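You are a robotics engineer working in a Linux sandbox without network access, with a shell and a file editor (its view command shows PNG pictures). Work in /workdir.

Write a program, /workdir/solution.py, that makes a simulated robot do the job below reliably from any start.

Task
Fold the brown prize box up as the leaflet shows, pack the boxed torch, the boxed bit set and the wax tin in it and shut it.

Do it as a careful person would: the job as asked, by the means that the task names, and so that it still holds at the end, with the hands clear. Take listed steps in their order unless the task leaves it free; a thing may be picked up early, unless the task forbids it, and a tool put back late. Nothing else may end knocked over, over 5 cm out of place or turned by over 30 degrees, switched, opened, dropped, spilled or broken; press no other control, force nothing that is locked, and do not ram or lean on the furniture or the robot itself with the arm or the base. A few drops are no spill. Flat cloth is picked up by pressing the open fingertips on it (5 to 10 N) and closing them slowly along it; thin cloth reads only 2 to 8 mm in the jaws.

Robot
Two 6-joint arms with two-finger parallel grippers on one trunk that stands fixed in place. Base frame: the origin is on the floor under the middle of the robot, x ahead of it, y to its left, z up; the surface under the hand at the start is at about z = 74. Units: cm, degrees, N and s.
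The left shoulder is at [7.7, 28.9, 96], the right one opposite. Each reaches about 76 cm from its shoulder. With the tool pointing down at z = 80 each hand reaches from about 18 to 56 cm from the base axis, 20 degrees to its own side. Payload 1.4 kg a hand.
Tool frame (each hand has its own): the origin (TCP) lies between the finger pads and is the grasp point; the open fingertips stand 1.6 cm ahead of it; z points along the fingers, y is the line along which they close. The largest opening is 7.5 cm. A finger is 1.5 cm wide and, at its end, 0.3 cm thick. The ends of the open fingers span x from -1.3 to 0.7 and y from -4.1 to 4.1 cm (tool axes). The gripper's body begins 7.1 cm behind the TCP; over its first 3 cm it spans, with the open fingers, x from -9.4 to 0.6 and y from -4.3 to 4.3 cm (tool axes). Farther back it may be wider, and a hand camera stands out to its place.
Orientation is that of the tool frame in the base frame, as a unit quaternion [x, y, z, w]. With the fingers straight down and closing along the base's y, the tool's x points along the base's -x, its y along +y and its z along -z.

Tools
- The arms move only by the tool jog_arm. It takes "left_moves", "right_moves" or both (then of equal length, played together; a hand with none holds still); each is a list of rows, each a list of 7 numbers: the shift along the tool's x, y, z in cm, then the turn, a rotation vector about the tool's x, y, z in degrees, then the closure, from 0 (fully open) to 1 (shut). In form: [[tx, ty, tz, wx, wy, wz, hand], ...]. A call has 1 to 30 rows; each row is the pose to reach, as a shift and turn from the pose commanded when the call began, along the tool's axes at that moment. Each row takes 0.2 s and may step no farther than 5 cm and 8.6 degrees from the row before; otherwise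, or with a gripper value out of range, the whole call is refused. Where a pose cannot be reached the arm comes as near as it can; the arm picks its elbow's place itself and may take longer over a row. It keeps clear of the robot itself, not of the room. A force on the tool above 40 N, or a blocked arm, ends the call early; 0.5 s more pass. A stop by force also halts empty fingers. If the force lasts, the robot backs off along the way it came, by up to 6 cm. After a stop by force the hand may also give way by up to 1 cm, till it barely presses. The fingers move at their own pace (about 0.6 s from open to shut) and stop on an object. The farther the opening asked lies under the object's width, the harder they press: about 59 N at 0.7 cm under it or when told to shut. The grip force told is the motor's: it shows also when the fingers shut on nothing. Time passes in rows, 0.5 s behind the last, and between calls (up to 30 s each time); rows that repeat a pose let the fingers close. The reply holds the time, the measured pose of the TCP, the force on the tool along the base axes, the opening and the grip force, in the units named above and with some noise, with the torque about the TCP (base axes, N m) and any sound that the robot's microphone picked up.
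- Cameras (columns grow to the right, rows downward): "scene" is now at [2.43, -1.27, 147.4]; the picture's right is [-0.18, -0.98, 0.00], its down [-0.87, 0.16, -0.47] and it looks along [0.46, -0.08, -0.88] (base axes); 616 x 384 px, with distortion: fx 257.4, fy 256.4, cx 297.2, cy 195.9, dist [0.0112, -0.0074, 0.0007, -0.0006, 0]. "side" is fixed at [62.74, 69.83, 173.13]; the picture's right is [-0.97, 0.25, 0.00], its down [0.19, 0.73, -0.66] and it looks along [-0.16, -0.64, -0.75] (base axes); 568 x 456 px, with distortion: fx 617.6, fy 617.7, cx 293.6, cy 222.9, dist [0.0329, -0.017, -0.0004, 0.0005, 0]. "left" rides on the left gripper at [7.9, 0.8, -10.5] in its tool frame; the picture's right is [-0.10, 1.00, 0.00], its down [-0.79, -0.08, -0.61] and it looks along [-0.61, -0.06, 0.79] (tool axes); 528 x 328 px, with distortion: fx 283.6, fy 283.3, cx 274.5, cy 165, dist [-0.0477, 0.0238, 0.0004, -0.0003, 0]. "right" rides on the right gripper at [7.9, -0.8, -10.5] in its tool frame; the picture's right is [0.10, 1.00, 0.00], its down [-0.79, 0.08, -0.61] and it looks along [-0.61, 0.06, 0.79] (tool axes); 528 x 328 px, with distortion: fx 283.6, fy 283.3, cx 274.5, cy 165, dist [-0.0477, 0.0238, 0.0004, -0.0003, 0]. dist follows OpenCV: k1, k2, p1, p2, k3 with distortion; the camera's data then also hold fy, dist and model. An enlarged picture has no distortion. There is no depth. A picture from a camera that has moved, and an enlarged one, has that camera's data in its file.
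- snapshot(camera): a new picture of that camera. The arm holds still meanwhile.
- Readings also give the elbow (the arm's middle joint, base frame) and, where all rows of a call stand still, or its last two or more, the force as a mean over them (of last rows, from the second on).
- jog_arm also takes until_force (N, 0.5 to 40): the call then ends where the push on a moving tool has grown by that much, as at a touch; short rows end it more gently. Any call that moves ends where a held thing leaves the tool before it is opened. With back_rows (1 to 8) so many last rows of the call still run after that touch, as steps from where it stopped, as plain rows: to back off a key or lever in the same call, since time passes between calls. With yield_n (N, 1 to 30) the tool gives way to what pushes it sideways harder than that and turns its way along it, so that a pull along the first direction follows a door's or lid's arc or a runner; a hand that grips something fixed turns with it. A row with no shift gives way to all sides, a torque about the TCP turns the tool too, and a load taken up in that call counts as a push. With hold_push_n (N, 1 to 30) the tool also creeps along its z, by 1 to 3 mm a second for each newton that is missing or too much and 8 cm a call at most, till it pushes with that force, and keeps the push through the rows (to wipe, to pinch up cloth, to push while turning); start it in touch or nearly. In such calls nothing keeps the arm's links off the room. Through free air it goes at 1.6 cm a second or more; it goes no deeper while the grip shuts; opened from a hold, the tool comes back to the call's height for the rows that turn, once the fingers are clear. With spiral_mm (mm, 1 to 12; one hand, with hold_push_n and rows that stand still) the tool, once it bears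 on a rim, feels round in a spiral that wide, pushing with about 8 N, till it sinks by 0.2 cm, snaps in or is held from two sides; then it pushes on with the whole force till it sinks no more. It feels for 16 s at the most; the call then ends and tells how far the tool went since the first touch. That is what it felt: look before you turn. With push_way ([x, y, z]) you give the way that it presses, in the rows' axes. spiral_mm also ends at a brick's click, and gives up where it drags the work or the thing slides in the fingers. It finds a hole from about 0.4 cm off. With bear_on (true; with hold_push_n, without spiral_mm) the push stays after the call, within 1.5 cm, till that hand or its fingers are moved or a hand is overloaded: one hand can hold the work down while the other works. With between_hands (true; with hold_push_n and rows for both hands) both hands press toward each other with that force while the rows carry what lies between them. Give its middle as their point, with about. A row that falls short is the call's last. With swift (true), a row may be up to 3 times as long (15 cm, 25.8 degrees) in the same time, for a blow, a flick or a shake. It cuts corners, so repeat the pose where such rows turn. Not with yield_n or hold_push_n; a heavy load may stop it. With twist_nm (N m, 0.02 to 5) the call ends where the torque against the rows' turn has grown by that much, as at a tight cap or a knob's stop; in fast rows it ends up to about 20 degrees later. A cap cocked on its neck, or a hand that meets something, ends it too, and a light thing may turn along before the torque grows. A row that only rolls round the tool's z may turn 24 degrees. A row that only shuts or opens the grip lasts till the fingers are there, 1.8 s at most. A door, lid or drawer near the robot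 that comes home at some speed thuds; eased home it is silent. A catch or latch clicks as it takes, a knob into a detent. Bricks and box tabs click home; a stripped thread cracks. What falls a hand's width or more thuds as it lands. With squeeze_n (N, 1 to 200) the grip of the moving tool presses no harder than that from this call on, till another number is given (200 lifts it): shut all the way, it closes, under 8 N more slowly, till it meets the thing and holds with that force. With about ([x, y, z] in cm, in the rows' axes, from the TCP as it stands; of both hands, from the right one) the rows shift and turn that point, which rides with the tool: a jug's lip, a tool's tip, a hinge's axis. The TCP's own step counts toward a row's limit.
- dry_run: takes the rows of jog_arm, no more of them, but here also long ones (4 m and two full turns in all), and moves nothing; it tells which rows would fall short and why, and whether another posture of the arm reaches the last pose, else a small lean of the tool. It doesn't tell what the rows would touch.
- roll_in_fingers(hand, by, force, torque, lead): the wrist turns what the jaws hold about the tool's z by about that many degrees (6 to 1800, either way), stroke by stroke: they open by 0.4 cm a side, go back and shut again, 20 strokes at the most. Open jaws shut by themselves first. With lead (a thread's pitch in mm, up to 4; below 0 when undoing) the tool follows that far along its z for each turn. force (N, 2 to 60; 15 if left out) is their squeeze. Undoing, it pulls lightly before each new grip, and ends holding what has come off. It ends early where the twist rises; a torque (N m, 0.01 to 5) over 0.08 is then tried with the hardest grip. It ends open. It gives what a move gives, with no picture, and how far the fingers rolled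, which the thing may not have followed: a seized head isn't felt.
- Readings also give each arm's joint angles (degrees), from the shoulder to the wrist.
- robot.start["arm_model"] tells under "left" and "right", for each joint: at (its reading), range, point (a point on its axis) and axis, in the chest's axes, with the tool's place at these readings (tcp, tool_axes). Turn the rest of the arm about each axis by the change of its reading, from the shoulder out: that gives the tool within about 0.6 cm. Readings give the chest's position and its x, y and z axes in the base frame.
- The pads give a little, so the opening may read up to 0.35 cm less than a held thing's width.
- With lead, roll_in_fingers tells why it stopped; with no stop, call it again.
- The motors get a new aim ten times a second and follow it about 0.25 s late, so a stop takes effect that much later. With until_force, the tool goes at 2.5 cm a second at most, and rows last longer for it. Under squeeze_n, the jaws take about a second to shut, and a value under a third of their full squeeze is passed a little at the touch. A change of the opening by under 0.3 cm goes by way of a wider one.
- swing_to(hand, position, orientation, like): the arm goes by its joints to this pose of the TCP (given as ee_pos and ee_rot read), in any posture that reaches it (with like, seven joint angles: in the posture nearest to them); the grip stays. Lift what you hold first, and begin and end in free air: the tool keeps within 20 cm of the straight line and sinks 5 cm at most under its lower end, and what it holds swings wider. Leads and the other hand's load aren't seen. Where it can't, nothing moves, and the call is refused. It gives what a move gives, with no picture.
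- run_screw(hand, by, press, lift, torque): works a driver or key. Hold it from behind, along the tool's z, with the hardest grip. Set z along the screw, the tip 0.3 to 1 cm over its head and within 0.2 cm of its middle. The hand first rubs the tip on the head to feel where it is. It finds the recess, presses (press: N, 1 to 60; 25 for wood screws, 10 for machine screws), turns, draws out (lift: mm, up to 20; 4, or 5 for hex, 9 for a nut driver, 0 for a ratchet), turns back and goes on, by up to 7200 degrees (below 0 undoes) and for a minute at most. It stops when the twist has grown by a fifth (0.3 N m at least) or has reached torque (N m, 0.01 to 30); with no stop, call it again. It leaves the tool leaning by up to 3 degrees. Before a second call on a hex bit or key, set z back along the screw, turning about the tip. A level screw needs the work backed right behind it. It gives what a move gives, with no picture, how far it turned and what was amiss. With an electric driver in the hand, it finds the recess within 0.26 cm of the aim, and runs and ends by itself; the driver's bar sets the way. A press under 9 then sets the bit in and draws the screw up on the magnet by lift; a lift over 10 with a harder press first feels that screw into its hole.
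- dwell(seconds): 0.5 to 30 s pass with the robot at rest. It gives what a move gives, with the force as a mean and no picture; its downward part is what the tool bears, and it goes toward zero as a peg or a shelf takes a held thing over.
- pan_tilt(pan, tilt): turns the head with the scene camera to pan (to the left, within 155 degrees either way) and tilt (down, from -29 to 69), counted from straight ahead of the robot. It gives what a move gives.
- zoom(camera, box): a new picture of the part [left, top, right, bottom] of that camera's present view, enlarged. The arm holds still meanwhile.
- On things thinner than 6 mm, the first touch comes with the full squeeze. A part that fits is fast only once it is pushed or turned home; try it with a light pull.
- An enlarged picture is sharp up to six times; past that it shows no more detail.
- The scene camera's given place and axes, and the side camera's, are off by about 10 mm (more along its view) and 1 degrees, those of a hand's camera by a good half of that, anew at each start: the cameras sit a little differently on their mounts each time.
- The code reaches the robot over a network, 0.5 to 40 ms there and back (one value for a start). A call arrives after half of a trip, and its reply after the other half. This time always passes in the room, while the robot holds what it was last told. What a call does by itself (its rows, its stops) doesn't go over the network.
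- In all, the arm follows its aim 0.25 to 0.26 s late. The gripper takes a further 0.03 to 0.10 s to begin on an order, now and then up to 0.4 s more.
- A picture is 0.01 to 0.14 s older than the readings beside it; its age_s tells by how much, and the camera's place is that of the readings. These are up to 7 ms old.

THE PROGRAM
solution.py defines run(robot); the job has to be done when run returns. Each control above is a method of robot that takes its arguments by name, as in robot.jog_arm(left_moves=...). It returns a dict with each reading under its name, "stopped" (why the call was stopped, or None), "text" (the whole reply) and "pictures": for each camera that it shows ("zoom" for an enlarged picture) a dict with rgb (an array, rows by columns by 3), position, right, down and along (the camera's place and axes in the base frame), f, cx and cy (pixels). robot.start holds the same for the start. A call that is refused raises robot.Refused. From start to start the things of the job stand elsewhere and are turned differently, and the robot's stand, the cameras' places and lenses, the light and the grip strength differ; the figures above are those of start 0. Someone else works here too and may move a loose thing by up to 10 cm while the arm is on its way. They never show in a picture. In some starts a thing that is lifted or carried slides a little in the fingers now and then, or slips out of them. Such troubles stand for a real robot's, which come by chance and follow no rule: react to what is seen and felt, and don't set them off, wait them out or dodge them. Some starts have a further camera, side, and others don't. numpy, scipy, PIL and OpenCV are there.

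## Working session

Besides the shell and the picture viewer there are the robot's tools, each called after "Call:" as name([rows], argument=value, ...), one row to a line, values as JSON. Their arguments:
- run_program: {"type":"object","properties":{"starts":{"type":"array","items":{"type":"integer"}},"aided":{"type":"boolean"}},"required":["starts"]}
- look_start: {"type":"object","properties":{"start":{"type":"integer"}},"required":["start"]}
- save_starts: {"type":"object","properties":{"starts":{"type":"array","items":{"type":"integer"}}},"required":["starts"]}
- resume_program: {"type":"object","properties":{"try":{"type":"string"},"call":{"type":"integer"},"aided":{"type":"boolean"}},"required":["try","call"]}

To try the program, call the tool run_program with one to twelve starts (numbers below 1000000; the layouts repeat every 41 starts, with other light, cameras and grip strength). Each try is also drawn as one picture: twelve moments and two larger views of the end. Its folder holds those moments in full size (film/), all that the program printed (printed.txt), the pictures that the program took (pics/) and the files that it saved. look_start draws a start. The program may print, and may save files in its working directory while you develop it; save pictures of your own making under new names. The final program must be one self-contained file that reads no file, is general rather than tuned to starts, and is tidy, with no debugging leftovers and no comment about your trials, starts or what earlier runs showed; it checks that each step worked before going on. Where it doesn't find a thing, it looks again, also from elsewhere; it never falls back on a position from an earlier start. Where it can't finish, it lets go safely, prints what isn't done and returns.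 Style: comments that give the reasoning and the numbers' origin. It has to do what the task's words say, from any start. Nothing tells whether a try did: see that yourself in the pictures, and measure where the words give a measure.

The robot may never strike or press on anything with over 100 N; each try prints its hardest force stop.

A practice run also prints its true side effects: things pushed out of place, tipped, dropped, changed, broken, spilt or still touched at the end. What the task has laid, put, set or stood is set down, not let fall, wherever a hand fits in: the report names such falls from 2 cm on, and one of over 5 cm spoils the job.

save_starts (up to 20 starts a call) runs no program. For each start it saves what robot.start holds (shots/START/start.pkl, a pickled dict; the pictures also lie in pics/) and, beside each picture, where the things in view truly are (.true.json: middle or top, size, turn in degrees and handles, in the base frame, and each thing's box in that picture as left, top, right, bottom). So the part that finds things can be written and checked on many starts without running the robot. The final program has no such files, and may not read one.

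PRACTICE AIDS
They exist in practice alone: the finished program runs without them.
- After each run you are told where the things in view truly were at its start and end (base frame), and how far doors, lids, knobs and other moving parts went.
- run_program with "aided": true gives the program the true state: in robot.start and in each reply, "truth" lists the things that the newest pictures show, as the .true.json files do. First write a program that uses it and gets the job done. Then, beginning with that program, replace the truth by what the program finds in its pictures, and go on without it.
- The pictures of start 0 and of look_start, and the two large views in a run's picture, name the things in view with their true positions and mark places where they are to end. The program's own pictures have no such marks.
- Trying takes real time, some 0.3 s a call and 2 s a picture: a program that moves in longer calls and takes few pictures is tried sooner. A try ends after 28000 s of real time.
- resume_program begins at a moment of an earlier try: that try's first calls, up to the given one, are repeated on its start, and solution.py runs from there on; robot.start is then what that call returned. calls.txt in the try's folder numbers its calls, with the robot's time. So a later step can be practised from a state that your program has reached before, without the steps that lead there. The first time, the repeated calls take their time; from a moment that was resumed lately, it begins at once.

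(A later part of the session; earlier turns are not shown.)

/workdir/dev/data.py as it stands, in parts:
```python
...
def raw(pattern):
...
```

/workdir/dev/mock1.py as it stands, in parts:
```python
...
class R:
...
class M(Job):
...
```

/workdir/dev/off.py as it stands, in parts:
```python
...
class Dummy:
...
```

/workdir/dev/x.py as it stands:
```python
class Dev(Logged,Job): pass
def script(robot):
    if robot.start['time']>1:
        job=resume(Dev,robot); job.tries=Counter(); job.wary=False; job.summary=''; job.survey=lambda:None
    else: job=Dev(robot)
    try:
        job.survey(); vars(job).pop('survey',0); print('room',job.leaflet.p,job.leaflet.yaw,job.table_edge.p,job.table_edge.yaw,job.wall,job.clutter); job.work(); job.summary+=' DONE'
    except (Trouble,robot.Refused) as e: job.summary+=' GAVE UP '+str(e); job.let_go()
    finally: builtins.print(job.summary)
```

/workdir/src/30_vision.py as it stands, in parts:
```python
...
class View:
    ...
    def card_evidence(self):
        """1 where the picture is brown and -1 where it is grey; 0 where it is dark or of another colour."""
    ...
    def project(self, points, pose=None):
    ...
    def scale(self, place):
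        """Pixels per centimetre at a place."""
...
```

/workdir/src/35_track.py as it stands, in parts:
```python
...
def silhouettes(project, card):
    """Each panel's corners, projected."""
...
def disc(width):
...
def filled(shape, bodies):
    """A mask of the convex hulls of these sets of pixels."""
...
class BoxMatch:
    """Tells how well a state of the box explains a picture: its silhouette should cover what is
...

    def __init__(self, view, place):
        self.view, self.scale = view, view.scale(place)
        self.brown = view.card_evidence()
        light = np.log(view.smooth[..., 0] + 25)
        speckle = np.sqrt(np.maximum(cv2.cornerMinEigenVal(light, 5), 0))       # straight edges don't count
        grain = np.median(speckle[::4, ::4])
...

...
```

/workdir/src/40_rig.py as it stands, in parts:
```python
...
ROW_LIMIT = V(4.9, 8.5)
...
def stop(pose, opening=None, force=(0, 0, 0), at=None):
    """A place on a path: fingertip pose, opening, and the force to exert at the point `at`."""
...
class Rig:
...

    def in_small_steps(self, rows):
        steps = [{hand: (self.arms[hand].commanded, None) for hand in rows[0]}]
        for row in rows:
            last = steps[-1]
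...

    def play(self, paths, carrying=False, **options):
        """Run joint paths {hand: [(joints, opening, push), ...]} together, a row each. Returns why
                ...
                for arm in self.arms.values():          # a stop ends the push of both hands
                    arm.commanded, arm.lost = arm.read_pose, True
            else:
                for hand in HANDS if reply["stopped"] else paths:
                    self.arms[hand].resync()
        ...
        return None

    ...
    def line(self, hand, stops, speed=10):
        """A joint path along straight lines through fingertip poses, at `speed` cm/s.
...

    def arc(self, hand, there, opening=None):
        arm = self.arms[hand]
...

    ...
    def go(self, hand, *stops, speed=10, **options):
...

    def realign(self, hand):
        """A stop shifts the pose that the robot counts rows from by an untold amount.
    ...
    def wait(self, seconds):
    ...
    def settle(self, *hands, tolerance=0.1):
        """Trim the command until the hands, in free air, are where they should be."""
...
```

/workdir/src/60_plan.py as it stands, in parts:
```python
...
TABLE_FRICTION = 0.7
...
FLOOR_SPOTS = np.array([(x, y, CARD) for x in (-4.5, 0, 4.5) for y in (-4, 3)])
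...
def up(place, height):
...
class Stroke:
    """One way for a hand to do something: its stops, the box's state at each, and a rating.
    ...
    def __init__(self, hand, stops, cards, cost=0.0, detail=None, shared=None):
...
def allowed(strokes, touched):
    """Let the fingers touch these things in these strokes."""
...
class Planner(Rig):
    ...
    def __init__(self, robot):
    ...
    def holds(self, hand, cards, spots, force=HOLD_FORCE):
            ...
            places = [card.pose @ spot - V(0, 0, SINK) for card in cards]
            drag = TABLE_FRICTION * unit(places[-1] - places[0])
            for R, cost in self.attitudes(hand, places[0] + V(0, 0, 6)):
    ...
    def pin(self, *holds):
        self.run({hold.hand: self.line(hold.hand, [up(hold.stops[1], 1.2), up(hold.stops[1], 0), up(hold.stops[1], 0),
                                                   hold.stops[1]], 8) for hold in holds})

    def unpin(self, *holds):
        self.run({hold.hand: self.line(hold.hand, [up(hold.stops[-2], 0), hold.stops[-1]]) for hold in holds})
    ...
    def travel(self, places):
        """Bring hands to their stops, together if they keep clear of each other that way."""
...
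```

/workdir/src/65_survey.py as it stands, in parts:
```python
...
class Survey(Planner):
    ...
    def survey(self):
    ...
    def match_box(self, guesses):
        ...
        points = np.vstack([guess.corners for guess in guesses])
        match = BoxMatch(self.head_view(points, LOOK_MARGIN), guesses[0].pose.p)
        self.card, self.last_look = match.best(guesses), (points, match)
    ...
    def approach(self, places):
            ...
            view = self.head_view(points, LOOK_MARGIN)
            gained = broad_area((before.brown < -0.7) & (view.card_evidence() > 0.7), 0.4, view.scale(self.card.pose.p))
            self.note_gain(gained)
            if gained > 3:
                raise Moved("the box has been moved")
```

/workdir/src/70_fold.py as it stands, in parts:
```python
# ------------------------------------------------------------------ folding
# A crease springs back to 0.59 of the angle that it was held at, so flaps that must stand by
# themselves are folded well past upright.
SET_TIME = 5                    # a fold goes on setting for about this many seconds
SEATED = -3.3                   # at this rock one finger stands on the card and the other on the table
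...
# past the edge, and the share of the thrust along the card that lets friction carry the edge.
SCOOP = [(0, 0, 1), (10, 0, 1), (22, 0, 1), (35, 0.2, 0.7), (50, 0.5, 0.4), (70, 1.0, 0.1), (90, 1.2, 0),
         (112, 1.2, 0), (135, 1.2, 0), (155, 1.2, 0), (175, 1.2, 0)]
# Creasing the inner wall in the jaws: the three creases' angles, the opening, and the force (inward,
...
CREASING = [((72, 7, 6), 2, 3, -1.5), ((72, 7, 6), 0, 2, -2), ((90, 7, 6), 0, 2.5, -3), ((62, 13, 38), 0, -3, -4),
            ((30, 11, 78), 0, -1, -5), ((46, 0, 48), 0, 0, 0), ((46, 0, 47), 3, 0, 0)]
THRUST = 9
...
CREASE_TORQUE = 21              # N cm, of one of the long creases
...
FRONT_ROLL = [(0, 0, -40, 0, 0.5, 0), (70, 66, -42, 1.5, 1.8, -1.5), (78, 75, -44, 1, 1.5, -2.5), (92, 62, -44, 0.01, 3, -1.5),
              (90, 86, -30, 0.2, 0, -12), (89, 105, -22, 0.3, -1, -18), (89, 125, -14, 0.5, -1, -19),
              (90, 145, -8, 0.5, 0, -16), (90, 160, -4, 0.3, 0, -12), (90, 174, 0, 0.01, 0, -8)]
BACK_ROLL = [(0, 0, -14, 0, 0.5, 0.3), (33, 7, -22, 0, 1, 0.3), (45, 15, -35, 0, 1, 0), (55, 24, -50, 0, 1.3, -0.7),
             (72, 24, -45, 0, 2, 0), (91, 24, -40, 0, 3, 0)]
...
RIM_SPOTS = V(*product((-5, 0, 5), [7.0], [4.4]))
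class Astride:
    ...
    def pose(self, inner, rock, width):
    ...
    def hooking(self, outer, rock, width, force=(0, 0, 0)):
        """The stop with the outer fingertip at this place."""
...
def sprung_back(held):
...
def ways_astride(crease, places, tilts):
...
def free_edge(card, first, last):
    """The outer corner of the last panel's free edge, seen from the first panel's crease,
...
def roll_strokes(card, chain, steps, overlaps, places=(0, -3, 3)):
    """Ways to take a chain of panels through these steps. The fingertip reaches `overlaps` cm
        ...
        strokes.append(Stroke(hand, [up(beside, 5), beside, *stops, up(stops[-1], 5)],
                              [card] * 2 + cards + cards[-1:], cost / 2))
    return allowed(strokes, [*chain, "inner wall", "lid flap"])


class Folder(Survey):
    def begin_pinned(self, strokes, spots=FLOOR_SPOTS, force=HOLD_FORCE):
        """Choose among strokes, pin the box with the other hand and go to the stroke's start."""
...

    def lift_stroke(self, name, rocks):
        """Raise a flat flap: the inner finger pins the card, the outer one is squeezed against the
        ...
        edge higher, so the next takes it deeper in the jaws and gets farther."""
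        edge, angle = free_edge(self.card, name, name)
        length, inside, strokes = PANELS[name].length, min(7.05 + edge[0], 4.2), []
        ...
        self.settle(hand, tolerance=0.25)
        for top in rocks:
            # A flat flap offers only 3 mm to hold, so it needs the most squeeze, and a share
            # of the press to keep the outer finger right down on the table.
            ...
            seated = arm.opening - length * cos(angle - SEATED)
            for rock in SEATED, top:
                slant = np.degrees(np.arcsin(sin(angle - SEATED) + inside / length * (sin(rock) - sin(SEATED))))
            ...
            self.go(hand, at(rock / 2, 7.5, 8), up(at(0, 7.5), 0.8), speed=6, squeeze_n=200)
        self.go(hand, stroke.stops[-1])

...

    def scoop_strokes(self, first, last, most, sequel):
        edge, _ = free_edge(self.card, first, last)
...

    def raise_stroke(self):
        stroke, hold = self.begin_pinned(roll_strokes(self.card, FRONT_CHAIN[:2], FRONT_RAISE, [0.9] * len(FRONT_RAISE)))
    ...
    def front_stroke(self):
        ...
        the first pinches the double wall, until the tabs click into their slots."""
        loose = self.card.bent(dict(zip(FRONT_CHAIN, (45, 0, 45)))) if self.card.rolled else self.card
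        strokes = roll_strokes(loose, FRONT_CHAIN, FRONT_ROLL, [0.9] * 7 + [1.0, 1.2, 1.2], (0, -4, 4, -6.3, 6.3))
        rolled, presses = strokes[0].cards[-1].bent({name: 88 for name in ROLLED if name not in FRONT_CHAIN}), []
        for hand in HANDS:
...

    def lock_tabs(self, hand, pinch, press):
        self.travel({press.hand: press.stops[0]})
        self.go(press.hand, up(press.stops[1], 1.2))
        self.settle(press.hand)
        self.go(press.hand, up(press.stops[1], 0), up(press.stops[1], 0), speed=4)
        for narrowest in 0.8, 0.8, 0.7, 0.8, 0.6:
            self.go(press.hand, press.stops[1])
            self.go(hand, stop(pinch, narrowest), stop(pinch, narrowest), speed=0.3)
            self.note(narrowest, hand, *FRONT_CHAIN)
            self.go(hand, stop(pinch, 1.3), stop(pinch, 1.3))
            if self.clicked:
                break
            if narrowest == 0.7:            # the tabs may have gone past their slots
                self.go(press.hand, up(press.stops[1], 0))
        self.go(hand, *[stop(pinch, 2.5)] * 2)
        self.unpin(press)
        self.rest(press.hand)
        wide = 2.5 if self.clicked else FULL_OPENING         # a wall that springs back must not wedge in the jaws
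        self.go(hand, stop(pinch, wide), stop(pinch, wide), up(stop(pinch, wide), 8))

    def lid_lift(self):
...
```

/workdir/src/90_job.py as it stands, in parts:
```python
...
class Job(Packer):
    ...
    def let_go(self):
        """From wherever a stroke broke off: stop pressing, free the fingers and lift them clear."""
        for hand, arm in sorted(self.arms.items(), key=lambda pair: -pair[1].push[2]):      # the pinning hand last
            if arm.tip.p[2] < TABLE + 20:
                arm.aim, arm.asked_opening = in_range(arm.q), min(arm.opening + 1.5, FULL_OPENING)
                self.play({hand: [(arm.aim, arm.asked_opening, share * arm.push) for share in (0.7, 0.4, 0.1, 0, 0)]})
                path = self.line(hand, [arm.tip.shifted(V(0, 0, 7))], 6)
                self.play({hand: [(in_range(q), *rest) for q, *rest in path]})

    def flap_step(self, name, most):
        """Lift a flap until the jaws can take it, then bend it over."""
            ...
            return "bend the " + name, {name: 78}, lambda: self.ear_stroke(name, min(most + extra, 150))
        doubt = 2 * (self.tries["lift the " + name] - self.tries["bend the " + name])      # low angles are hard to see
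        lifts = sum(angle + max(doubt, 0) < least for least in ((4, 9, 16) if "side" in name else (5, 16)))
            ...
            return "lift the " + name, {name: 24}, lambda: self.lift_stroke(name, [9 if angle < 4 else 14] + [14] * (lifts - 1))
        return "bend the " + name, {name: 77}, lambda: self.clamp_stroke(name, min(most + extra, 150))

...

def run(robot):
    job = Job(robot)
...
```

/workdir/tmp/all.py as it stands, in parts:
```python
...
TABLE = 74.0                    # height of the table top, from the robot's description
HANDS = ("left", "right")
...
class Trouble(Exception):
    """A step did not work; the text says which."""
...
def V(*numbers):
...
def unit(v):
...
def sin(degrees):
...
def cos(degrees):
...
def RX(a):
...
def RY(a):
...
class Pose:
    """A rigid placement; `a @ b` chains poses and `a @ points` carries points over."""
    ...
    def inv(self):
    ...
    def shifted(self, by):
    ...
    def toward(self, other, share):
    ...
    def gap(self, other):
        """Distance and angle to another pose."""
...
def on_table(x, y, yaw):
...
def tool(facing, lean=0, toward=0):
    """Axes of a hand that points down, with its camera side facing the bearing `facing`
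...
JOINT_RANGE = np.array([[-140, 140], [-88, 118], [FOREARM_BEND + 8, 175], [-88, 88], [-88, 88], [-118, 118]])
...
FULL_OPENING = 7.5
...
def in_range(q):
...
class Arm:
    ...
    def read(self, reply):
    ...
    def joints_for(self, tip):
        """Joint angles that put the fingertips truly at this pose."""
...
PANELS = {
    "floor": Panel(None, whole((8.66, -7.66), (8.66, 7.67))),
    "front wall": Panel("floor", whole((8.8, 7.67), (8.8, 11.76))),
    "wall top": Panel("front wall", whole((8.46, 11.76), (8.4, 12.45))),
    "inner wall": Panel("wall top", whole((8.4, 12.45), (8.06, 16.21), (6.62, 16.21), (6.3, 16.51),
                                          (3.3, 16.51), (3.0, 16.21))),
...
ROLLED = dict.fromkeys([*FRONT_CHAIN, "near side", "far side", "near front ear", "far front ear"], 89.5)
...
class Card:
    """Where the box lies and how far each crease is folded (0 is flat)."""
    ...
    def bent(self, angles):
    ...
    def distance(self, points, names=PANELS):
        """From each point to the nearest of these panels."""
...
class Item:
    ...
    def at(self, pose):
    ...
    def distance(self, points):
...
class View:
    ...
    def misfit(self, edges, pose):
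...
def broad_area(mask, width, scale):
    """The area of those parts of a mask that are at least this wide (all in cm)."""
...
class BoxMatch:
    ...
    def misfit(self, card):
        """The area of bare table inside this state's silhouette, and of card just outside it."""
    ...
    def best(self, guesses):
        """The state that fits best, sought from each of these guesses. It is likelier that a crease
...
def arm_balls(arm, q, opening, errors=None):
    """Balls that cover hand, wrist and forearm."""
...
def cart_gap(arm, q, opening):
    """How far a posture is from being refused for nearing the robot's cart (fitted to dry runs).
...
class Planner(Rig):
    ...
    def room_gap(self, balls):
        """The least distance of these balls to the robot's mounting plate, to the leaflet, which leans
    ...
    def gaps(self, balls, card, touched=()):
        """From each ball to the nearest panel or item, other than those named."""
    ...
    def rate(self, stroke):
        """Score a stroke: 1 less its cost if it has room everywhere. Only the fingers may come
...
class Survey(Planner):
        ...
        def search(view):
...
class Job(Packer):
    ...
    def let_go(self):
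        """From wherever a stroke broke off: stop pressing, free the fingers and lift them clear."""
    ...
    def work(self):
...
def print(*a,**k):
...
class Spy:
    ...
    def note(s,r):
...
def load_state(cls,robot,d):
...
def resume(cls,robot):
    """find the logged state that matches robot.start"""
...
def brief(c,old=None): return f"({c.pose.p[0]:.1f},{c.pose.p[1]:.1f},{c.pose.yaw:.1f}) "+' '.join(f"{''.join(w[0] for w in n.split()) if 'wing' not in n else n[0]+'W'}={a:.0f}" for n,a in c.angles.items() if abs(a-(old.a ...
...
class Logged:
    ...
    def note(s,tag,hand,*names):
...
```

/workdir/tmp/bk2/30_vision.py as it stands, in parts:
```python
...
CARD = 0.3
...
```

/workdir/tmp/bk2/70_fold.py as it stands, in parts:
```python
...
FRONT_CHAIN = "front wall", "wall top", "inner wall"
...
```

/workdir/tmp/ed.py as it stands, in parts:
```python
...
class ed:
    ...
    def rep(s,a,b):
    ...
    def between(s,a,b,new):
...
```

```bash
cd /workdir && cp -r src tmp/bk3 && PYTHONPATH=tmp python - <<'EOF'
from ed import ed
with ed('src/70_fold.py') as f:
    f.between('''    def scoop_strokes(self''','''    def raise_stroke''','''    def crease_strokes(self):
        edge, _ = free_edge(self.card, "front wall", "inner wall")
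        begun, low = self.card.angles["front wall"], edge[2] < 1.3
        steps = [(begun, 0, np.interp(edge[2], (1.2, 2.5), (1, 0.3)))] + [step for step in SCOOP if step[0] > begun + 3]
        cards = [self.card.bent({"front wall": angle}) for angle, *_ in steps]
        later = [self.card.bent(dict(zip(FRONT_CHAIN, angles))) for angles, *_ in CREASING]
        ways, strokes = ways_astride(self.card.crease["front wall"], (0, -2, 2), range(-30, 31, 15)), []
        for (hand, way, cost), (lean, wide) in product(ways, ((-25, 3), (-12, 3.5), (-4, 7.5))):
            stops = []
            for angle, past, share in steps:
                rock = np.interp(angle, (10, 50), (lean, -5))
                past, turn = max(past, min((edge[2] + CARD / 2) / cos(rock), 1.5)), RY(angle - begun)
                tip = turn @ edge + RY(max(angle, 90 + rock)) @ V(past, 0, 0)
                touch = tip if angle > 90 + rock else turn @ edge
                lever = np.cross(V(0, 1, 0), touch) / (touch @ touch) * min((angle - begun) / 15, 1)
                force = CREASE_TORQUE * lever - min(share, steps[0][2]) * THRUST * unit(touch)
                if angle > 30:
                    force[2] = min(force[2], -2.5)
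                if not stops:           # the fingertip slides up to the edge on the table
                    tip, press = tip - V(0, 0, 0.2 * low), V(2.5, 0, -3) * low
                    beside = way.hooking(tip - V(0.9, 0, 0), rock, wide, press * V(0, 0, 0.7))
                    stops, force = [up(beside, 5), beside, way.hooking(tip, rock, wide, press)], force + press
                stops.append(way.hooking(tip, rock, np.interp(angle, (22, 70), (wide, min(wide, 3.5))), force))
            for card, (_, width, inward, upward) in zip(later, CREASING):
                end, slope = free_edge(card, "front wall", "inner wall")
                stops.append(way.hooking(end + RY(slope) @ V(2.0, 0, 0), slope - 90, width, V(inward, 0, upward)))
            strokes.append(Stroke(hand, [*stops, up(stops[-1], 5)], [self.card] * 3 + cards + later + later[-1:],
                                  cost / 2 + (25 + lean) / 80))
        return allowed(strokes, ["floor", *FRONT_CHAIN])

    def crease_stroke(self):
        """Scoop the front wall up by the inner wall's edge, then take that in the jaws and crease it."""
        inward = self.card.crease["front wall"].R[:, 0]
        # The pin stands in line with the thrust, or the box would turn, and on the floor, or that would tip up.
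        stroke, hold = self.begin_pinned(self.crease_strokes(), V(*product((-3, 0, 3), [-5], [CARD])),
                                         V(0, 0, -20) - 0.5 * THRUST * inward)
        hand, stops = stroke.hand, stroke.stops
        self.go(hand, up(stops[1], 1))
        self.settle(hand, tolerance=0.2)

        def carried_to(place):
            self.go(hand, place, speed=2)
            self.note('|', hand, *FRONT_CHAIN)
            return (self.arms[hand].tip.p - place[0].p) @ inward < 1.8      # a finger that has lost the edge runs on

        for _ in range(4):
            self.go(hand, *stops[1:4], speed=3)
            if all(map(carried_to, stops[4:6])):
                break
            self.go(hand, up(stops[4], 1), up(stops[1], 1.5))
        else:
            raise Trouble("the finger did not catch the inner wall")
        self.go(hand, *stops[6:-5], speed=3)
        self.note('', hand, *FRONT_CHAIN)
        self.wait(SET_TIME - 2)
        self.go(hand, *stops[-5:-3], speed=3)
        self.wait(SET_TIME - 1)
        self.note('', hand, *FRONT_CHAIN)
        self.go(hand, *stops[-3:], speed=5)
        self.unpin(hold)

    def ear_stroke(self, name, most):
        """Turn an ear in with the jaws loosely round it. They also keep its side from tipping
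        inward, which would jam the ear's corner on the card below."""
        side, angles = PANELS[name].parent, self.card.angles
        turns = V(*np.linspace(angles[name], most, 7), sprung_back(most) + 10)
        cards = [self.card.bent({name: turn, side: max(angles[side], 82)}) for turn in turns]
        upright = Pose((-3, 0, 0), RX(-90 * np.sign(cards[0].frame[name].R[2, 1]))) @ Pose((0, 0, -0.2))
        strokes, tilts = [], (0, -18, 18, -36, 36)
        for hand, facing, first, last in product(HANDS, (0, 180), tilts, tilts):
            sweep = [stop(card.frame[name] @ upright @ Pose(R=tool(facing, np.interp(turn, (0, most), (first, last)))), 0.45)
                     for card, turn in zip(cards, turns)]
            before, after = stop(sweep[0][0], 3), stop(sweep[-1][0], 2.4)
            strokes.append(Stroke(hand, [up(before, 5), before, *sweep, after, up(after, 5)],
                                  [self.card] * 2 + cards + cards[-1:] * 2, (abs(first) + abs(last)) / 250))
        flat = [(x, y, CARD) for x in (-5, 0, 5) for y in ([-18] if self.card.rolled else [-18, 14.5])]
        stroke, hold = self.begin_pinned(allowed(strokes, [name]), V(*FLOOR_SPOTS, *[
            spot for spot in flat if self.card.distance(self.card.pose @ V(spot))[0] < 0.3]))
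        self.go(stroke.hand, *stroke.stops[1:3], stroke.stops[2], *stroke.stops[3:-3], speed=6)
        self.wait(SET_TIME - 1)
        self.note('held', stroke.hand, name, side)
        self.go(stroke.hand, *stroke.stops[-3:-1], *stroke.stops[-2:], speed=7)
        self.unpin(hold)

''')
    f.rep('''(70, 1.0, 0.1), (90, 1.2, 0),
         (112, 1.2, 0), (135, 1.2, 0), (155, 1.2, 0), (175, 1.2, 0)]''','''(70, 1.0, 0.1)]''')
    f.rep('''BACK_ROLL = [''','''FRONT_ROLL_AGAIN = [FRONT_ROLL[0], (92, 86, -30, 0.01, 4, -1), (90, 105, -22, 0.1, 2.5, -8), *FRONT_ROLL[-4:]]
BACK_ROLL = [''')
    f.rep('''[card] * 2 + cards + cards[-1:], cost / 2))
    return allowed(strokes, [*chain, "inner wall", "lid flap"])
''','''[card] * 2 + cards + cards[-1:], cost / 2, way))
    return allowed(strokes, [*chain, "inner wall", "lid flap"])


def front_strokes(card):
    """Ways to roll the front wall. One that has sprung back from an earlier roll is curled so far that
    a push on the inner wall would jam it on the ears; then the outer finger rights the wall first."""
    places, overlaps = (0, -4, 4, -6.3, 6.3), [0.9] * 7 + [1.0, 1.2, 1.2]
    if card.angles["wall top"] + card.angles["inner wall"] < 75:
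        return roll_strokes(card, FRONT_CHAIN, FRONT_ROLL, overlaps, places)
    strokes = roll_strokes(card.bent(dict(zip(FRONT_CHAIN, (50, 0, 75)))), FRONT_CHAIN, FRONT_ROLL_AGAIN, overlaps[3:], places)
    angles = min(card.angles["front wall"], 55) - 18, 60, 78, 94, 94
    for stroke in strokes:
        righting = [stroke.detail.hooking(RY(angle) @ V(-3.1, 0, -CARD / 2), -42, width, V(force, 0, 0))
                    for angle, width, force in zip(angles, (7, 7, 7, 7, 4.2), (0, 1.5, 3.5, 5, 5))]
        stroke.stops[:3] = [stop(righting[0][0] @ Pose((0, 0, -6)), 7), *righting]
        stroke.cards[:3] = [card, card, *[card.bent({"front wall": angle}) for angle in angles[1:]]]
        stroke.shared = len(stroke.stops)
    return strokes
''')
    f.between('''        loose = self.card.bent(dict(zip(FRONT_CHAIN, (45''','''        rolled, presses =''','''        strokes = front_strokes(self.card)
''')
    f.between('''    def lock_tabs''','''        self.go(hand, *[stop(pinch, 2.5)] * 2)''','''    def lock_tabs(self, hand, pinch, press):
        presser, top, landed = self.arms[press.hand], press.stops[1], False
        self.travel({press.hand: press.stops[0]})
        for narrowest in 0.8, 0.8, 0.7, 0.9, 0.8, 0.7, 0.6:
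            if not landed:
                self.go(press.hand, up(top, 1.2))
                self.realign(press.hand)
                self.settle(press.hand)
                self.go(press.hand, up(top, 0), up(top, 0), speed=4)
            self.go(press.hand, top)
            self.go(hand, *[stop(pinch, narrowest, V(0, 0, -3))] * 2, speed=0.3)
            self.note(narrowest, hand, *FRONT_CHAIN)
            self.go(hand, *[stop(pinch, 1.3, V(0, 0, -3))] * 2)
            if self.clicked:
                break
            # The presser starts afresh if it has slid off the narrow top, or the tabs may have gone past their slots.
            landed = abs(self.card.pose.R.T @ (presser.tip.p - top[0].p))[1:].max() < 0.6 and narrowest != 0.7
            if not landed:
                self.withdraw(press.hand, max(top[0].p[2] + 1.5 - presser.tip.p[2], 0), 0)
''')
    f.between('''    def lift_stroke(self, name, rocks):''','''        edge, angle = free_edge''','''    def lift_stroke(self, name, lifts):
        """Raise a flat flap: the inner finger pins the card, the outer one is squeezed against the
        flap's cut edge, and rocking the hand carries that up by friction. Each lift leaves the
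        edge higher, so the next takes it deeper in the jaws and gets farther."""
''')
    f.between('''        for top in rocks:''','''            # A flat flap''','''        for _ in range(lifts + 2):
''')
    f.between('''            for rock in SEATED, top:''','''        self.go(hand, stroke.stops[-1])''','''            for rock in SEATED, 9 if angle < 4 else 14:
                slant = np.degrees(np.arcsin(min(sin(angle - SEATED) + inside / length * (sin(rock) - sin(SEATED)), 0.9)))
                width = max(seated * cos(rock) + length * cos(slant), narrow)
                self.go(hand, at(rock, width, press, narrow, share * (rock < 0)), speed=1.2, squeeze_n=squeeze)
            self.note(rock, hand, name)
            if arm.opening > max(width - 0.9, narrow + 0.3):          # else the jaws have slid over the edge
                self.wait(SET_TIME / 2)
                angle, lifts = sprung_back(rock + slant), lifts - 1
            arm.asked_opening = arm.opening
            self.go(hand, at(rock / 2, 7.5, 8), up(at(0, 7.5), 0.8), speed=6, squeeze_n=200)
            if not lifts:
                break
''')
    f.rep("springs back to 0.59 of the angle","springs back to about 0.58 of the angle")
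with ed('src/90_job.py') as f:
    f.between('''        for hand, arm in sorted(self.arms''','''    def flap_step''','''        for hand, arm in sorted(self.arms.items(), key=lambda pair: -pair[1].push[2]):      # the pinning hand last
            if arm.tip.p[2] < TABLE + 20:
                self.withdraw(hand, 7, min(arm.opening + 1.5, FULL_OPENING))

''')
    f.between('''        doubt = 2 *''','''        return "bend the " + name, {name: 77}''','''        # Low angles are hard to see, and those of the far flaps read too small.
        doubt = 2 * max(self.tries["lift the " + name] - self.tries["bend the " + name], 0)
        doubt += min(angle, 4) * name.startswith("far")
        if lifts := sum(int(angle + doubt < least) for least in ((4, 9, 16) if "side" in name else (5, 16))):
            return "lift the " + name, {name: 24}, lambda: self.lift_stroke(name, lifts)
''')
with ed('src/40_rig.py') as f:
    f.between('''    def arc(self''','''    def run(''','')
    f.rep('''    def realign(self, hand):''','''    def withdraw(self, hand, height, opening):
        """Stop pressing, wherever the hand has got to, and lift it straight up."""
        arm = self.arms[hand]
        arm.aim = in_range(arm.q)
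        self.play({hand: [(arm.aim, opening, share * arm.push) for share in (0.7, 0.4, 0.1, 0, 0)]}, squeeze_n=200)
        self.play({hand: [(in_range(q), *rest) for q, *rest in self.line(hand, [arm.tip.shifted(V(0, 0, height))], 6)]})

    def realign(self, hand):''')
    f.between('''    def in_small_steps''','''    def play''','''    def in_small_steps(self, rows, limit=ROW_LIMIT):
        steps = [{hand: (self.arms[hand].commanded, None) for hand in rows[0]}]
        for row in rows:
            last = steps[-1]
            parts = int(np.max([last[hand][0].gap(row[hand][0]) / limit for hand in row])) + 1
            steps += [{hand: (last[hand][0].toward(pose, share), opening) for hand, (pose, opening) in row.items()}
                      for share in np.arange(1, parts + 1) / parts]
        return steps[1:]

''')
    f.rep('''                    arm.commanded, arm.lost = arm.read_pose, True
''','''                    arm.commanded, arm.lost = arm.read_pose, True
                rows[:1] = self.in_small_steps(rows[:1], V(0.5, 2))         # taken up with a jolt, it would slip
''')
with ed('src/60_plan.py') as f:
    f.between('''        self.run({hold.hand: self.line(hold.hand, [up(hold.stops[1], 1.2)''','''    def unpin''','''        self.run({hold.hand: self.line(hold.hand, [*[up(hold.stops[1], height) for height in (1.4, 0.7, 0.3, 0, 0)],
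                                                   hold.stops[1]], 8) for hold in holds})

''')
with ed('src/35_track.py') as f:
    f.rep('''    def __init__(self, view, place):
        self.view, self.scale = view, view.scale(place)
        self.brown = view.card_evidence()
''','''    def __init__(self, view, place, table_edge):
        self.view, self.scale = view, view.scale(place)
        self.brown = view.card_evidence()
        beyond = view.project(table_edge @ V((0.3, -50, 0), (0.3, 50, 0), (-25, 50, 0), (-25, -50, 0)))
        self.brown[filled(self.brown.shape, [beyond]) > 0] = 0           # the room's floor is as brown as the card
''')
with ed('src/65_survey.py') as f:
    f.rep("guesses[0].pose.p)","guesses[0].pose.p, self.table_edge)")
EOF
sed -n '/^def filled/,/^$/p' src/35_track.py; sed -n '/^class View/,/def card_evidence/p' src/30_vision.py
cat > tmp/v.py <<'EOF'
exec(open('/workdir/dev/data.py').read())
for pat in ('070_start7/view_0149.pkl','070_start7/view_0069.pkl','070_start7/view_0068.pkl','070_start2/view_0105.pkl','068_start1/view_006[67].pkl','068_start16/view_006[78].pkl'):
    for d,v,view,S in raw(pat):
        j=load_state(Job,Dummy(),S[v['n']]); sh=view.brown/(view.smooth[...,0]+5); e=view.card_evidence()
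        m=filled(e.shape,silhouettes(view.project,j.card).values()); b=BoxMatch(view,j.card.pose.p,j.table_edge).brown
        print(d,v['n'],'card',np.percentile(sh[(m>0)&(e>0.7)],[2,10,50,90]),'out',np.percentile(sh[(cv2.dilate(m,disc(12))==0)&(b>0.7)],[10,50,75,90]) if ((cv2.dilate(m,disc(12))==0)&(b>0.7)).any() else '')
EOF
python tmp/v.py
```

```text
def filled(shape, bodies):
    """A mask of the convex hulls of these sets of pixels."""
    mask = np.zeros(shape, np.uint8)
    for uv in bodies:
        cv2.fillConvexPoly(mask, cv2.convexHull(np.round(16 * np.clip(uv, -5000, 5000)).astype(np.int32)), 1, shift=4)
    return mask

class View:
    """A picture with its lens and the best known pose of its camera."""

    def __init__(self, picture, pose):
        self.rgb, self.pose = picture["rgb"], pose
        self.focal = V(picture["f"], picture.get("fy", picture["f"]))
        self.centre = V(picture["cx"], picture["cy"]) - 0.5      # given from the first pixel's corner
        self.dist = V(*picture.get("dist", [0] * 5))
        self.smooth = cv2.GaussianBlur(self.rgb.astype(np.float32), (0, 0), 0.7)
        # The table and walls are grey, which tells the camera's colour cast. Red less blue
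        # is then near zero on table, shadows and the black hands alike, and high on card.
        pixels = cv2.blur(self.smooth, (5, 5))[::3, ::3].reshape(-1, 3)
        pixels = pixels[(pixels.min(1) > 45) & (pixels.max(1) < 250)]
        ratio = pixels[:, 0] / pixels[:, 2]
        ratio = ratio[(ratio > 0.55) & (ratio < 1.8)]
        self.cast = np.percentile(ratio, 25) if len(ratio) > 50 else 1.2
        self.brown = self.smooth[..., 0] - np.float32(self.cast) * self.smooth[..., 2]
        dark = (cv2.blur(self.rgb, (5, 5)).max(2) < 32).astype(np.uint8)
        self.hidden = cv2.dilate(cv2.morphologyEx(dark, cv2.MORPH_OPEN, np.ones((7, 7))), np.ones((11, 11)))

    def card_evidence(self):
070_start7 149 card [0.4  0.41 0.43 0.46] out [0.41 0.78 0.84 0.86]
070_start7 68 card [0.4  0.41 0.45 0.83] out [0.36 0.4  0.45 0.49]
070_start2 105 card [0.41 0.44 0.48 0.77] out [0.45 0.68 0.73 0.74]
068_start1 66 card [0.4  0.43 0.46 0.83] out [0.44 0.65 0.68 0.69]
068_start16 67 card [0.4  0.43 0.48 0.77] out [0.48 0.7  0.72 0.73]
```

```bash
cd /workdir && PYTHONPATH=tmp python - <<'EOF'
from ed import ed
with ed('src/65_survey.py') as f:
    f.between('''            gained = broad_area(''','''            self.note_gain''','''            # Card on what was bare table tells. The hands' shadows are brownish too, but much fainter.
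            card = (view.card_evidence() > 0.7) & (view.brown > 0.38 * before.view.smooth[..., 0])
            gained = broad_area(card & (before.brown < -0.7), 0.4, view.scale(self.card.pose.p))
''')
EOF
cat > tmp/v.py <<'EOF'
exec(open('/workdir/dev/data.py').read())
for run in '070_start2','070_start7':
  prev=None; out=[]
  for d,v,view,S in raw(run+'/view_0[0-2]*.pkl'):
    if v['cam']!='scene' or v['n']<60 or view.focal[0]<300: continue
    j=load_state(Job,Dummy(),S[v['n']]); parked=all(abs(a.aim-a.parked).max()<4 for a in j.arms.values())
    if parked: prev=BoxMatch(view,j.card.pose.p,j.table_edge)
    elif prev and abs(prev.view.focal[0]-view.focal[0])<1:
        card = (view.card_evidence() > 0.7) & (view.brown > 0.38 * prev.view.smooth[..., 0]); s=view.scale(j.card.pose.p)
        out.append('%.1f/%.0f/%.0f'%tuple(broad_area(np.roll(card,k,(0,1)) & (prev.brown < -0.7), 0.4, s) for k in ((0,0),(0,int(s)),(int(s),0))))
    if run.endswith('7') and v['n']==149:
        c=prev.best([j.card.bent({'near side':77,'far side':24}),j.card.bent({'near side':77,'far side':0})]); print(brief(c),prev.misfit(c))
  print(*out)
EOF
export OMP_NUM_THREADS=1; python tmp/v.py & (ALL=1 python dev/mock1.py 2 7 | cut -c1-500); wait
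```

```text
0.0/8/37 0.0/8/31 0.0/6/18 0.0/8/20 0.0/4/12 0.0/3/11 0.0/4/15 0.0/13/12 0.6/16/16 0.0/9/8 0.0/12/20 0.0/16/26 0.0/17/24 0.0/12/29
(39.1,-9.9,-1.1) ns=77 fs=7 0.0
0.0/4/52 0.0/3/53 0.0/17/57 0.0/4/49 0.0/1/43 0.0/9/40 0.0/2/46
2 e18 liNSr8 beNSr5 liFSr7 beFSr7 beNFEr4 beFFEl8 crIWl3 roFWl4l9 beNBEl6 beFBE!the_hands_ha (36,-4,4)l10 beFBEr0 GAVE UP there is no free way for the left hand T381 cpu55
7 e27 (41,-10,-4)l10 liNSr8 beNSr4 liFSr7 beFSr7 beNFEr5 beFFE!the_hands_ha (35,-10,0)l10 beFFEl5 crIWl3 roFWl2l9 (35,-7,16)l10 beNBEr3 beFBE!the_hands_ha beFBE!the_hands_ha (38,-7,12)l10 beFBEr-3 liNWr8 beNWr7 liFWr8 beFWr8 liLFr8 beLFr5 liLr9 raBWr7 paBTl8 paBBSl10 paWTl6 shLr5r9l6r8 T795 cpu90
```

```bash
cd /workdir && sed -i 's/if gained > 3:/if gained > 2:/' src/65_survey.py && cat > tmp/e.py <<'EOF'
import sys;sys.path.insert(0,'/workdir/dev')
from mock1 import *
j=M(R(16)); j.log=''; j.survey(); j.items=[]; j.wary=False
U={n:78 for n in ('near side','far side','near front ear','far front ear')}; RB={**U,**ROLLED,'near back ear':78}
def why(s,k):
    arm=s.arms[k.hand]; T=[]
    for (pose,o,_),c in zip(k.stops,k.cards):
        q=arm.joints_for(pose); b=arm_balls(arm,q,o); T.append([*np.minimum(q-JOINT_RANGE[:,0],JOINT_RANGE[:,1]-q)[2:],s.gaps(b,c,k.touched).min(),s.room_gap(b),cart_gap(arm,q,o)])
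    T=np.array(T); return T.min(0).round(1),T.argmin(0)
def bp(strokes,spots,*a):
    for k in strokes: j.rate(k)
    for h in HANDS:
        for k in sorted([k for k in strokes if k.hand==h],key=lambda k:-why(j,k)[0][:4].min()/100-max(k.score,-1))[:2]: print(h,round(k.score,2),round(k.cost,2),*why(j,k))
    raise Trouble('')
j.begin_pinned=bp
for P,ang,n in (((35.5,-7,14),RB,'far back ear'),((37,-10,0),RB,'far back ear'),((41,-10,-4),{**U,'far front ear':0},'far front ear')):
    j.card=Card(on_table(*P),ang); print(P,n)
    with suppress(Trouble): j.ear_stroke(n,135)
EOF
OMP_NUM_THREADS=1 python tmp/e.py
```

```text
(35.5, -7, 14) far back ear
left -inf 0.07 [ -8.6  -1.4  75.  -30.3  -0.4   7.8  12.3] [ 4 11  3  0  3  3  7]
left -inf 0.14 [ -8.6   3.1  77.6 -30.3  -0.3   8.5  12.3] [ 3 11  3  0  2  3  7]
right 0.84 0.14 [57.7 31.  55.1 40.1  0.3  8.  10.4] [0 0 8 0 2 3 7]
right 0.78 0.22 [53.1 33.4 55.1 32.8  0.9  6.6 10. ] [6 0 8 0 8 1 7]
(37, -10, 0) far back ear
left -inf 0.07 [ -8.6  -1.7  73.7 -19.   -0.3   9.   10.2] [ 0 11  3  0  2  8  6]
left -inf 0.14 [ -8.6   4.6  75.1 -19.   -0.3   8.6   9.7] [ 0 11  0  0  2  7  6]
right 0.78 0.22 [49.  39.8 53.3 40.3  0.9  7.6 10.1] [9 0 8 0 8 1 6]
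right 0.84 0.14 [56.1 33.9 53.3 44.9  0.3  7.5 10.9] [6 0 8 8 2 1 6]
(41, -10, -4) far front ear
left -inf 0.0 [-8.6 -5.3 83.6 43.1  1.2  4.1 14.1] [0 0 0 8 1 8 1]
left -inf 0.07 [-8.6 -5.3 74.8 37.7  1.2  4.8 13.9] [0 0 8 8 1 4 8]
right -inf 0.0 [-8.6 -6.4 83.5 -4.   0.2  1.  15.5] [0 0 8 0 3 4 8]
right -inf 0.07 [-8.6 -6.4 79.9 -4.   0.2  1.2 15.6] [0 0 8 0 2 1 5]
```

```bash
cd /workdir && PYTHONPATH=tmp python - <<'EOF'
from ed import ed
with ed('src/70_fold.py') as f:
    f.between('''        flat = [(x, y, CARD) for x in (-5''','''        self.go(stroke.hand, *stroke.stops[1:3]''','''        spots = V(*FLOOR_SPOTS, *RIM_SPOTS, *product((-5, 0, 5), (-18, 14.5), [CARD]))
        spots = spots[self.card.distance(self.card.pose @ spots, ["floor", "lid", "wall top", "inner wall"]) < 0.3]
        stroke, hold = self.begin_pinned(allowed(strokes, [name]), spots)
''')
    f.rep("side: max(angles[side], 82)","side: max(angles[side], 84)")
    f.rep('''strokes.append(Stroke(hand, [up(before, 5), before, *sweep, after, up(after, 5)],''','''strokes.append(Stroke(hand, [up(before, 3.5), before, *sweep, after, up(after, 4)],''')
with ed('src/60_plan.py') as f:
    f.rep('''            drag = TABLE_FRICTION''','''            if (self.table_edge.inv() @ V(*places))[:, 0].min() < 1.5:
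                continue
            drag = TABLE_FRICTION''')
EOF
cat > dev/e1.py <<'EOF'
class Dev(Logged,Job):
    def next_step(s):
        st=super().next_step()
        return None if st and re.search(STOP,st[0]) else st
def script(robot):
    job=resume(Dev,robot); job.tries=Counter(); job.wary=False; job.summary=''
    try: job.work()
    except (Trouble,robot.Refused) as e: job.summary+=' GAVE UP '+str(e); job.let_go()
    finally: builtins.print(job.summary)
STOP='wing'
MOST_TRIES=2
EOF
./build.sh dev/e1.py; export OMP_NUM_THREADS=1; (python dev/mock1.py 2 7 1 0 > tmp/m1.txt 2>&1 &)
```

```text
(no output)
```

```bash
cd /workdir && cat tmp/m1.txt | tail -80 && wc -l src/*.py && cat dev/e1.py
```

```text
   133 src/10_geom.py
   165 src/20_arm.py
   124 src/25_card.py
   142 src/30_vision.py
   190 src/35_track.py
   202 src/40_rig.py
   265 src/60_plan.py
   161 src/65_survey.py
   542 src/70_fold.py
    80 src/80_pack.py
   163 src/90_job.py
  2167 total
class Dev(Logged,Job):
    def next_step(s):
        st=super().next_step()
        return None if st and re.search(STOP,st[0]) else st
def script(robot):
    job=resume(Dev,robot); job.tries=Counter(); job.wary=False; job.summary=''
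    try: job.work()
    except (Trouble,robot.Refused) as e: job.summary+=' GAVE UP '+str(e); job.let_go()
    finally: builtins.print(job.summary)
STOP='wing'
MOST_TRIES=2
```

Call:
run_program(starts=[])

```text
refused: 1 to 12 whole numbers below 1000000
```

Call:
resume_program(try="070_start2", call=213, aided=true)

```text
start 2: the program crashed; ended at 385 s after 0 calls; force stops 1, the hardest at 40 N; side effects: none; picture: runs/071_start2/film.png
truly, at the start (base frame, cm): brown prize box middle [36.6, -7.3, 74.1], turned -177.0 degrees; boxed torch middle [52.9, 19.3, 75.3], turned 51.0 degrees; brown prize box inside top [36.6, -7.4, 74.3], turned -177.0 degrees; boxed bit set middle [33.6, 14.9, 75.0], turned 17.0 degrees; wax tin middle [23.4, 13.2, 75.0], turned -109.0 degrees; brown prize box right side middle [25.9, -7.8, 74.1], turned to 0.0 degrees (shut 90.0, open 0.0); brown prize box right front ear middle [25.4, 2.0, 74.1], turned to -0.0 degrees (shut 90.0, open 0.0); brown prize box front wall middle [36.1, 2.5, 74.1], turned to -0.0 degrees (shut 90.0, open 0.0); brown prize box wall top middle [36.0, 4.8, 74.1], turned to 0.0 degrees (shut 90.0, open 0.0); brown prize box right back ear middle [26.5, -17.5, 74.1], turned to 0.0 degrees (shut 90.0, open 0.0); steel ball middle [32.3, 32.0, 75.9], turned -90.0 degrees; brown prize box inner wall middle [35.9, 7.2, 74.1], turned to 0.0 degrees (shut 90.0, open 0.0); teal cell middle [36.5, 33.8, 75.7], turned -90.0 degrees; brown prize box back wall middle [37.2, -17.0, 74.1], turned to -0.0 degrees (shut 90.0, open 0.0); steel ball middle [32.3, 36.0, 75.9], turned -90.0 degrees; steel ball middle [32.3, 40.0, 75.9], turned -90.0 degrees
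truly, at the end (base frame, cm): brown prize box middle [35.8, -10.5, 74.2], turned -178.0 degrees; boxed torch middle [52.9, 19.3, 75.3], turned 51.0 degrees; brown prize box inside top [35.8, -10.7, 74.3], turned -178.0 degrees; boxed bit set middle [33.6, 14.9, 75.0], turned 17.0 degrees; wax tin middle [23.4, 13.2, 75.0], turned -109.0 degrees; steel ball middle [32.3, 36.0, 75.9], turned -90.0 degrees; steel ball middle [32.3, 32.0, 75.9], turned -90.0 degrees; steel ball middle [32.3, 40.0, 75.9], turned -90.0 degrees; thumb nut middle [25.2, 39.5, 74.6], turned -90.0 degrees; steel ball middle [32.3, 44.0, 75.9], turned -90.0 degrees; teal cell middle [36.5, 33.8, 75.7], turned -90.0 degrees; thumb nut middle [25.2, 45.5, 74.6], turned -90.0 degrees; brown prize box right lid wing middle [26.7, -30.0, 74.2], turned to 0.2 degrees (shut 90.0, open 0.0); teal cell middle [36.5, 42.2, 75.7], turned -90.0 degrees; brown prize box lid flap middle [36.7, -38.2, 74.2], turned to 0.2 degrees (shut 90.0, open 0.0); control board middle [41.4, 38.0, 76.8], turned -90.0 degrees
truly, parts that move: brown prize box right side turns from 90 (shut) to 0 (open) degrees: 0 at the start, 0 to 137.4 on the way, 78.3 at the end; brown prize box right front ear turns from 90 (shut) to 0 (open) degrees: -0 at the start, -4 to -0 on the way, -1 at the end; brown prize box front wall turns from 90 (shut) to 0 (open) degrees: -0 at the start, -0 to 0.5 on the way, 0.1 at the end; brown prize box wall top turns from 90 (shut) to 0 (open) degrees: 0 at the start, 0 to 0 on the way, -0 at the end; brown prize box right back ear turns from 90 (shut) to 0 (open) degrees: 0 at the start, -4.1 to 0.2 on the way, -1 at the end; brown prize box inner wall turns from 90 (shut) to 0 (open) degrees: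 0 at the start, 0 to 0 on the way, -0 at the end; brown prize box back wall turns from 90 (shut) to 0 (open) degrees: -0 at the start, -0.2 to 0.2 on the way, -0 at the end; brown prize box right lid wing turns from 90 (shut) to 0 (open) degrees: 0 at the start, 0 to 0.3 on the way, 0.2 at the end
end call 0 t 385.2 cpu 1
Traceback (most recent call last):
  File "solution.py", line 2241, in run
    try: script(robot)
         ~~~~~~^^^^^^^
  File "solution.py", line 2318, in script
    job=resume(Dev,robot); job.tries=Counter(); job.wary=False; job.summary=''
  File "solution.py", line 2236, in resume
    raise Exception('no state')
Exception: no state
```

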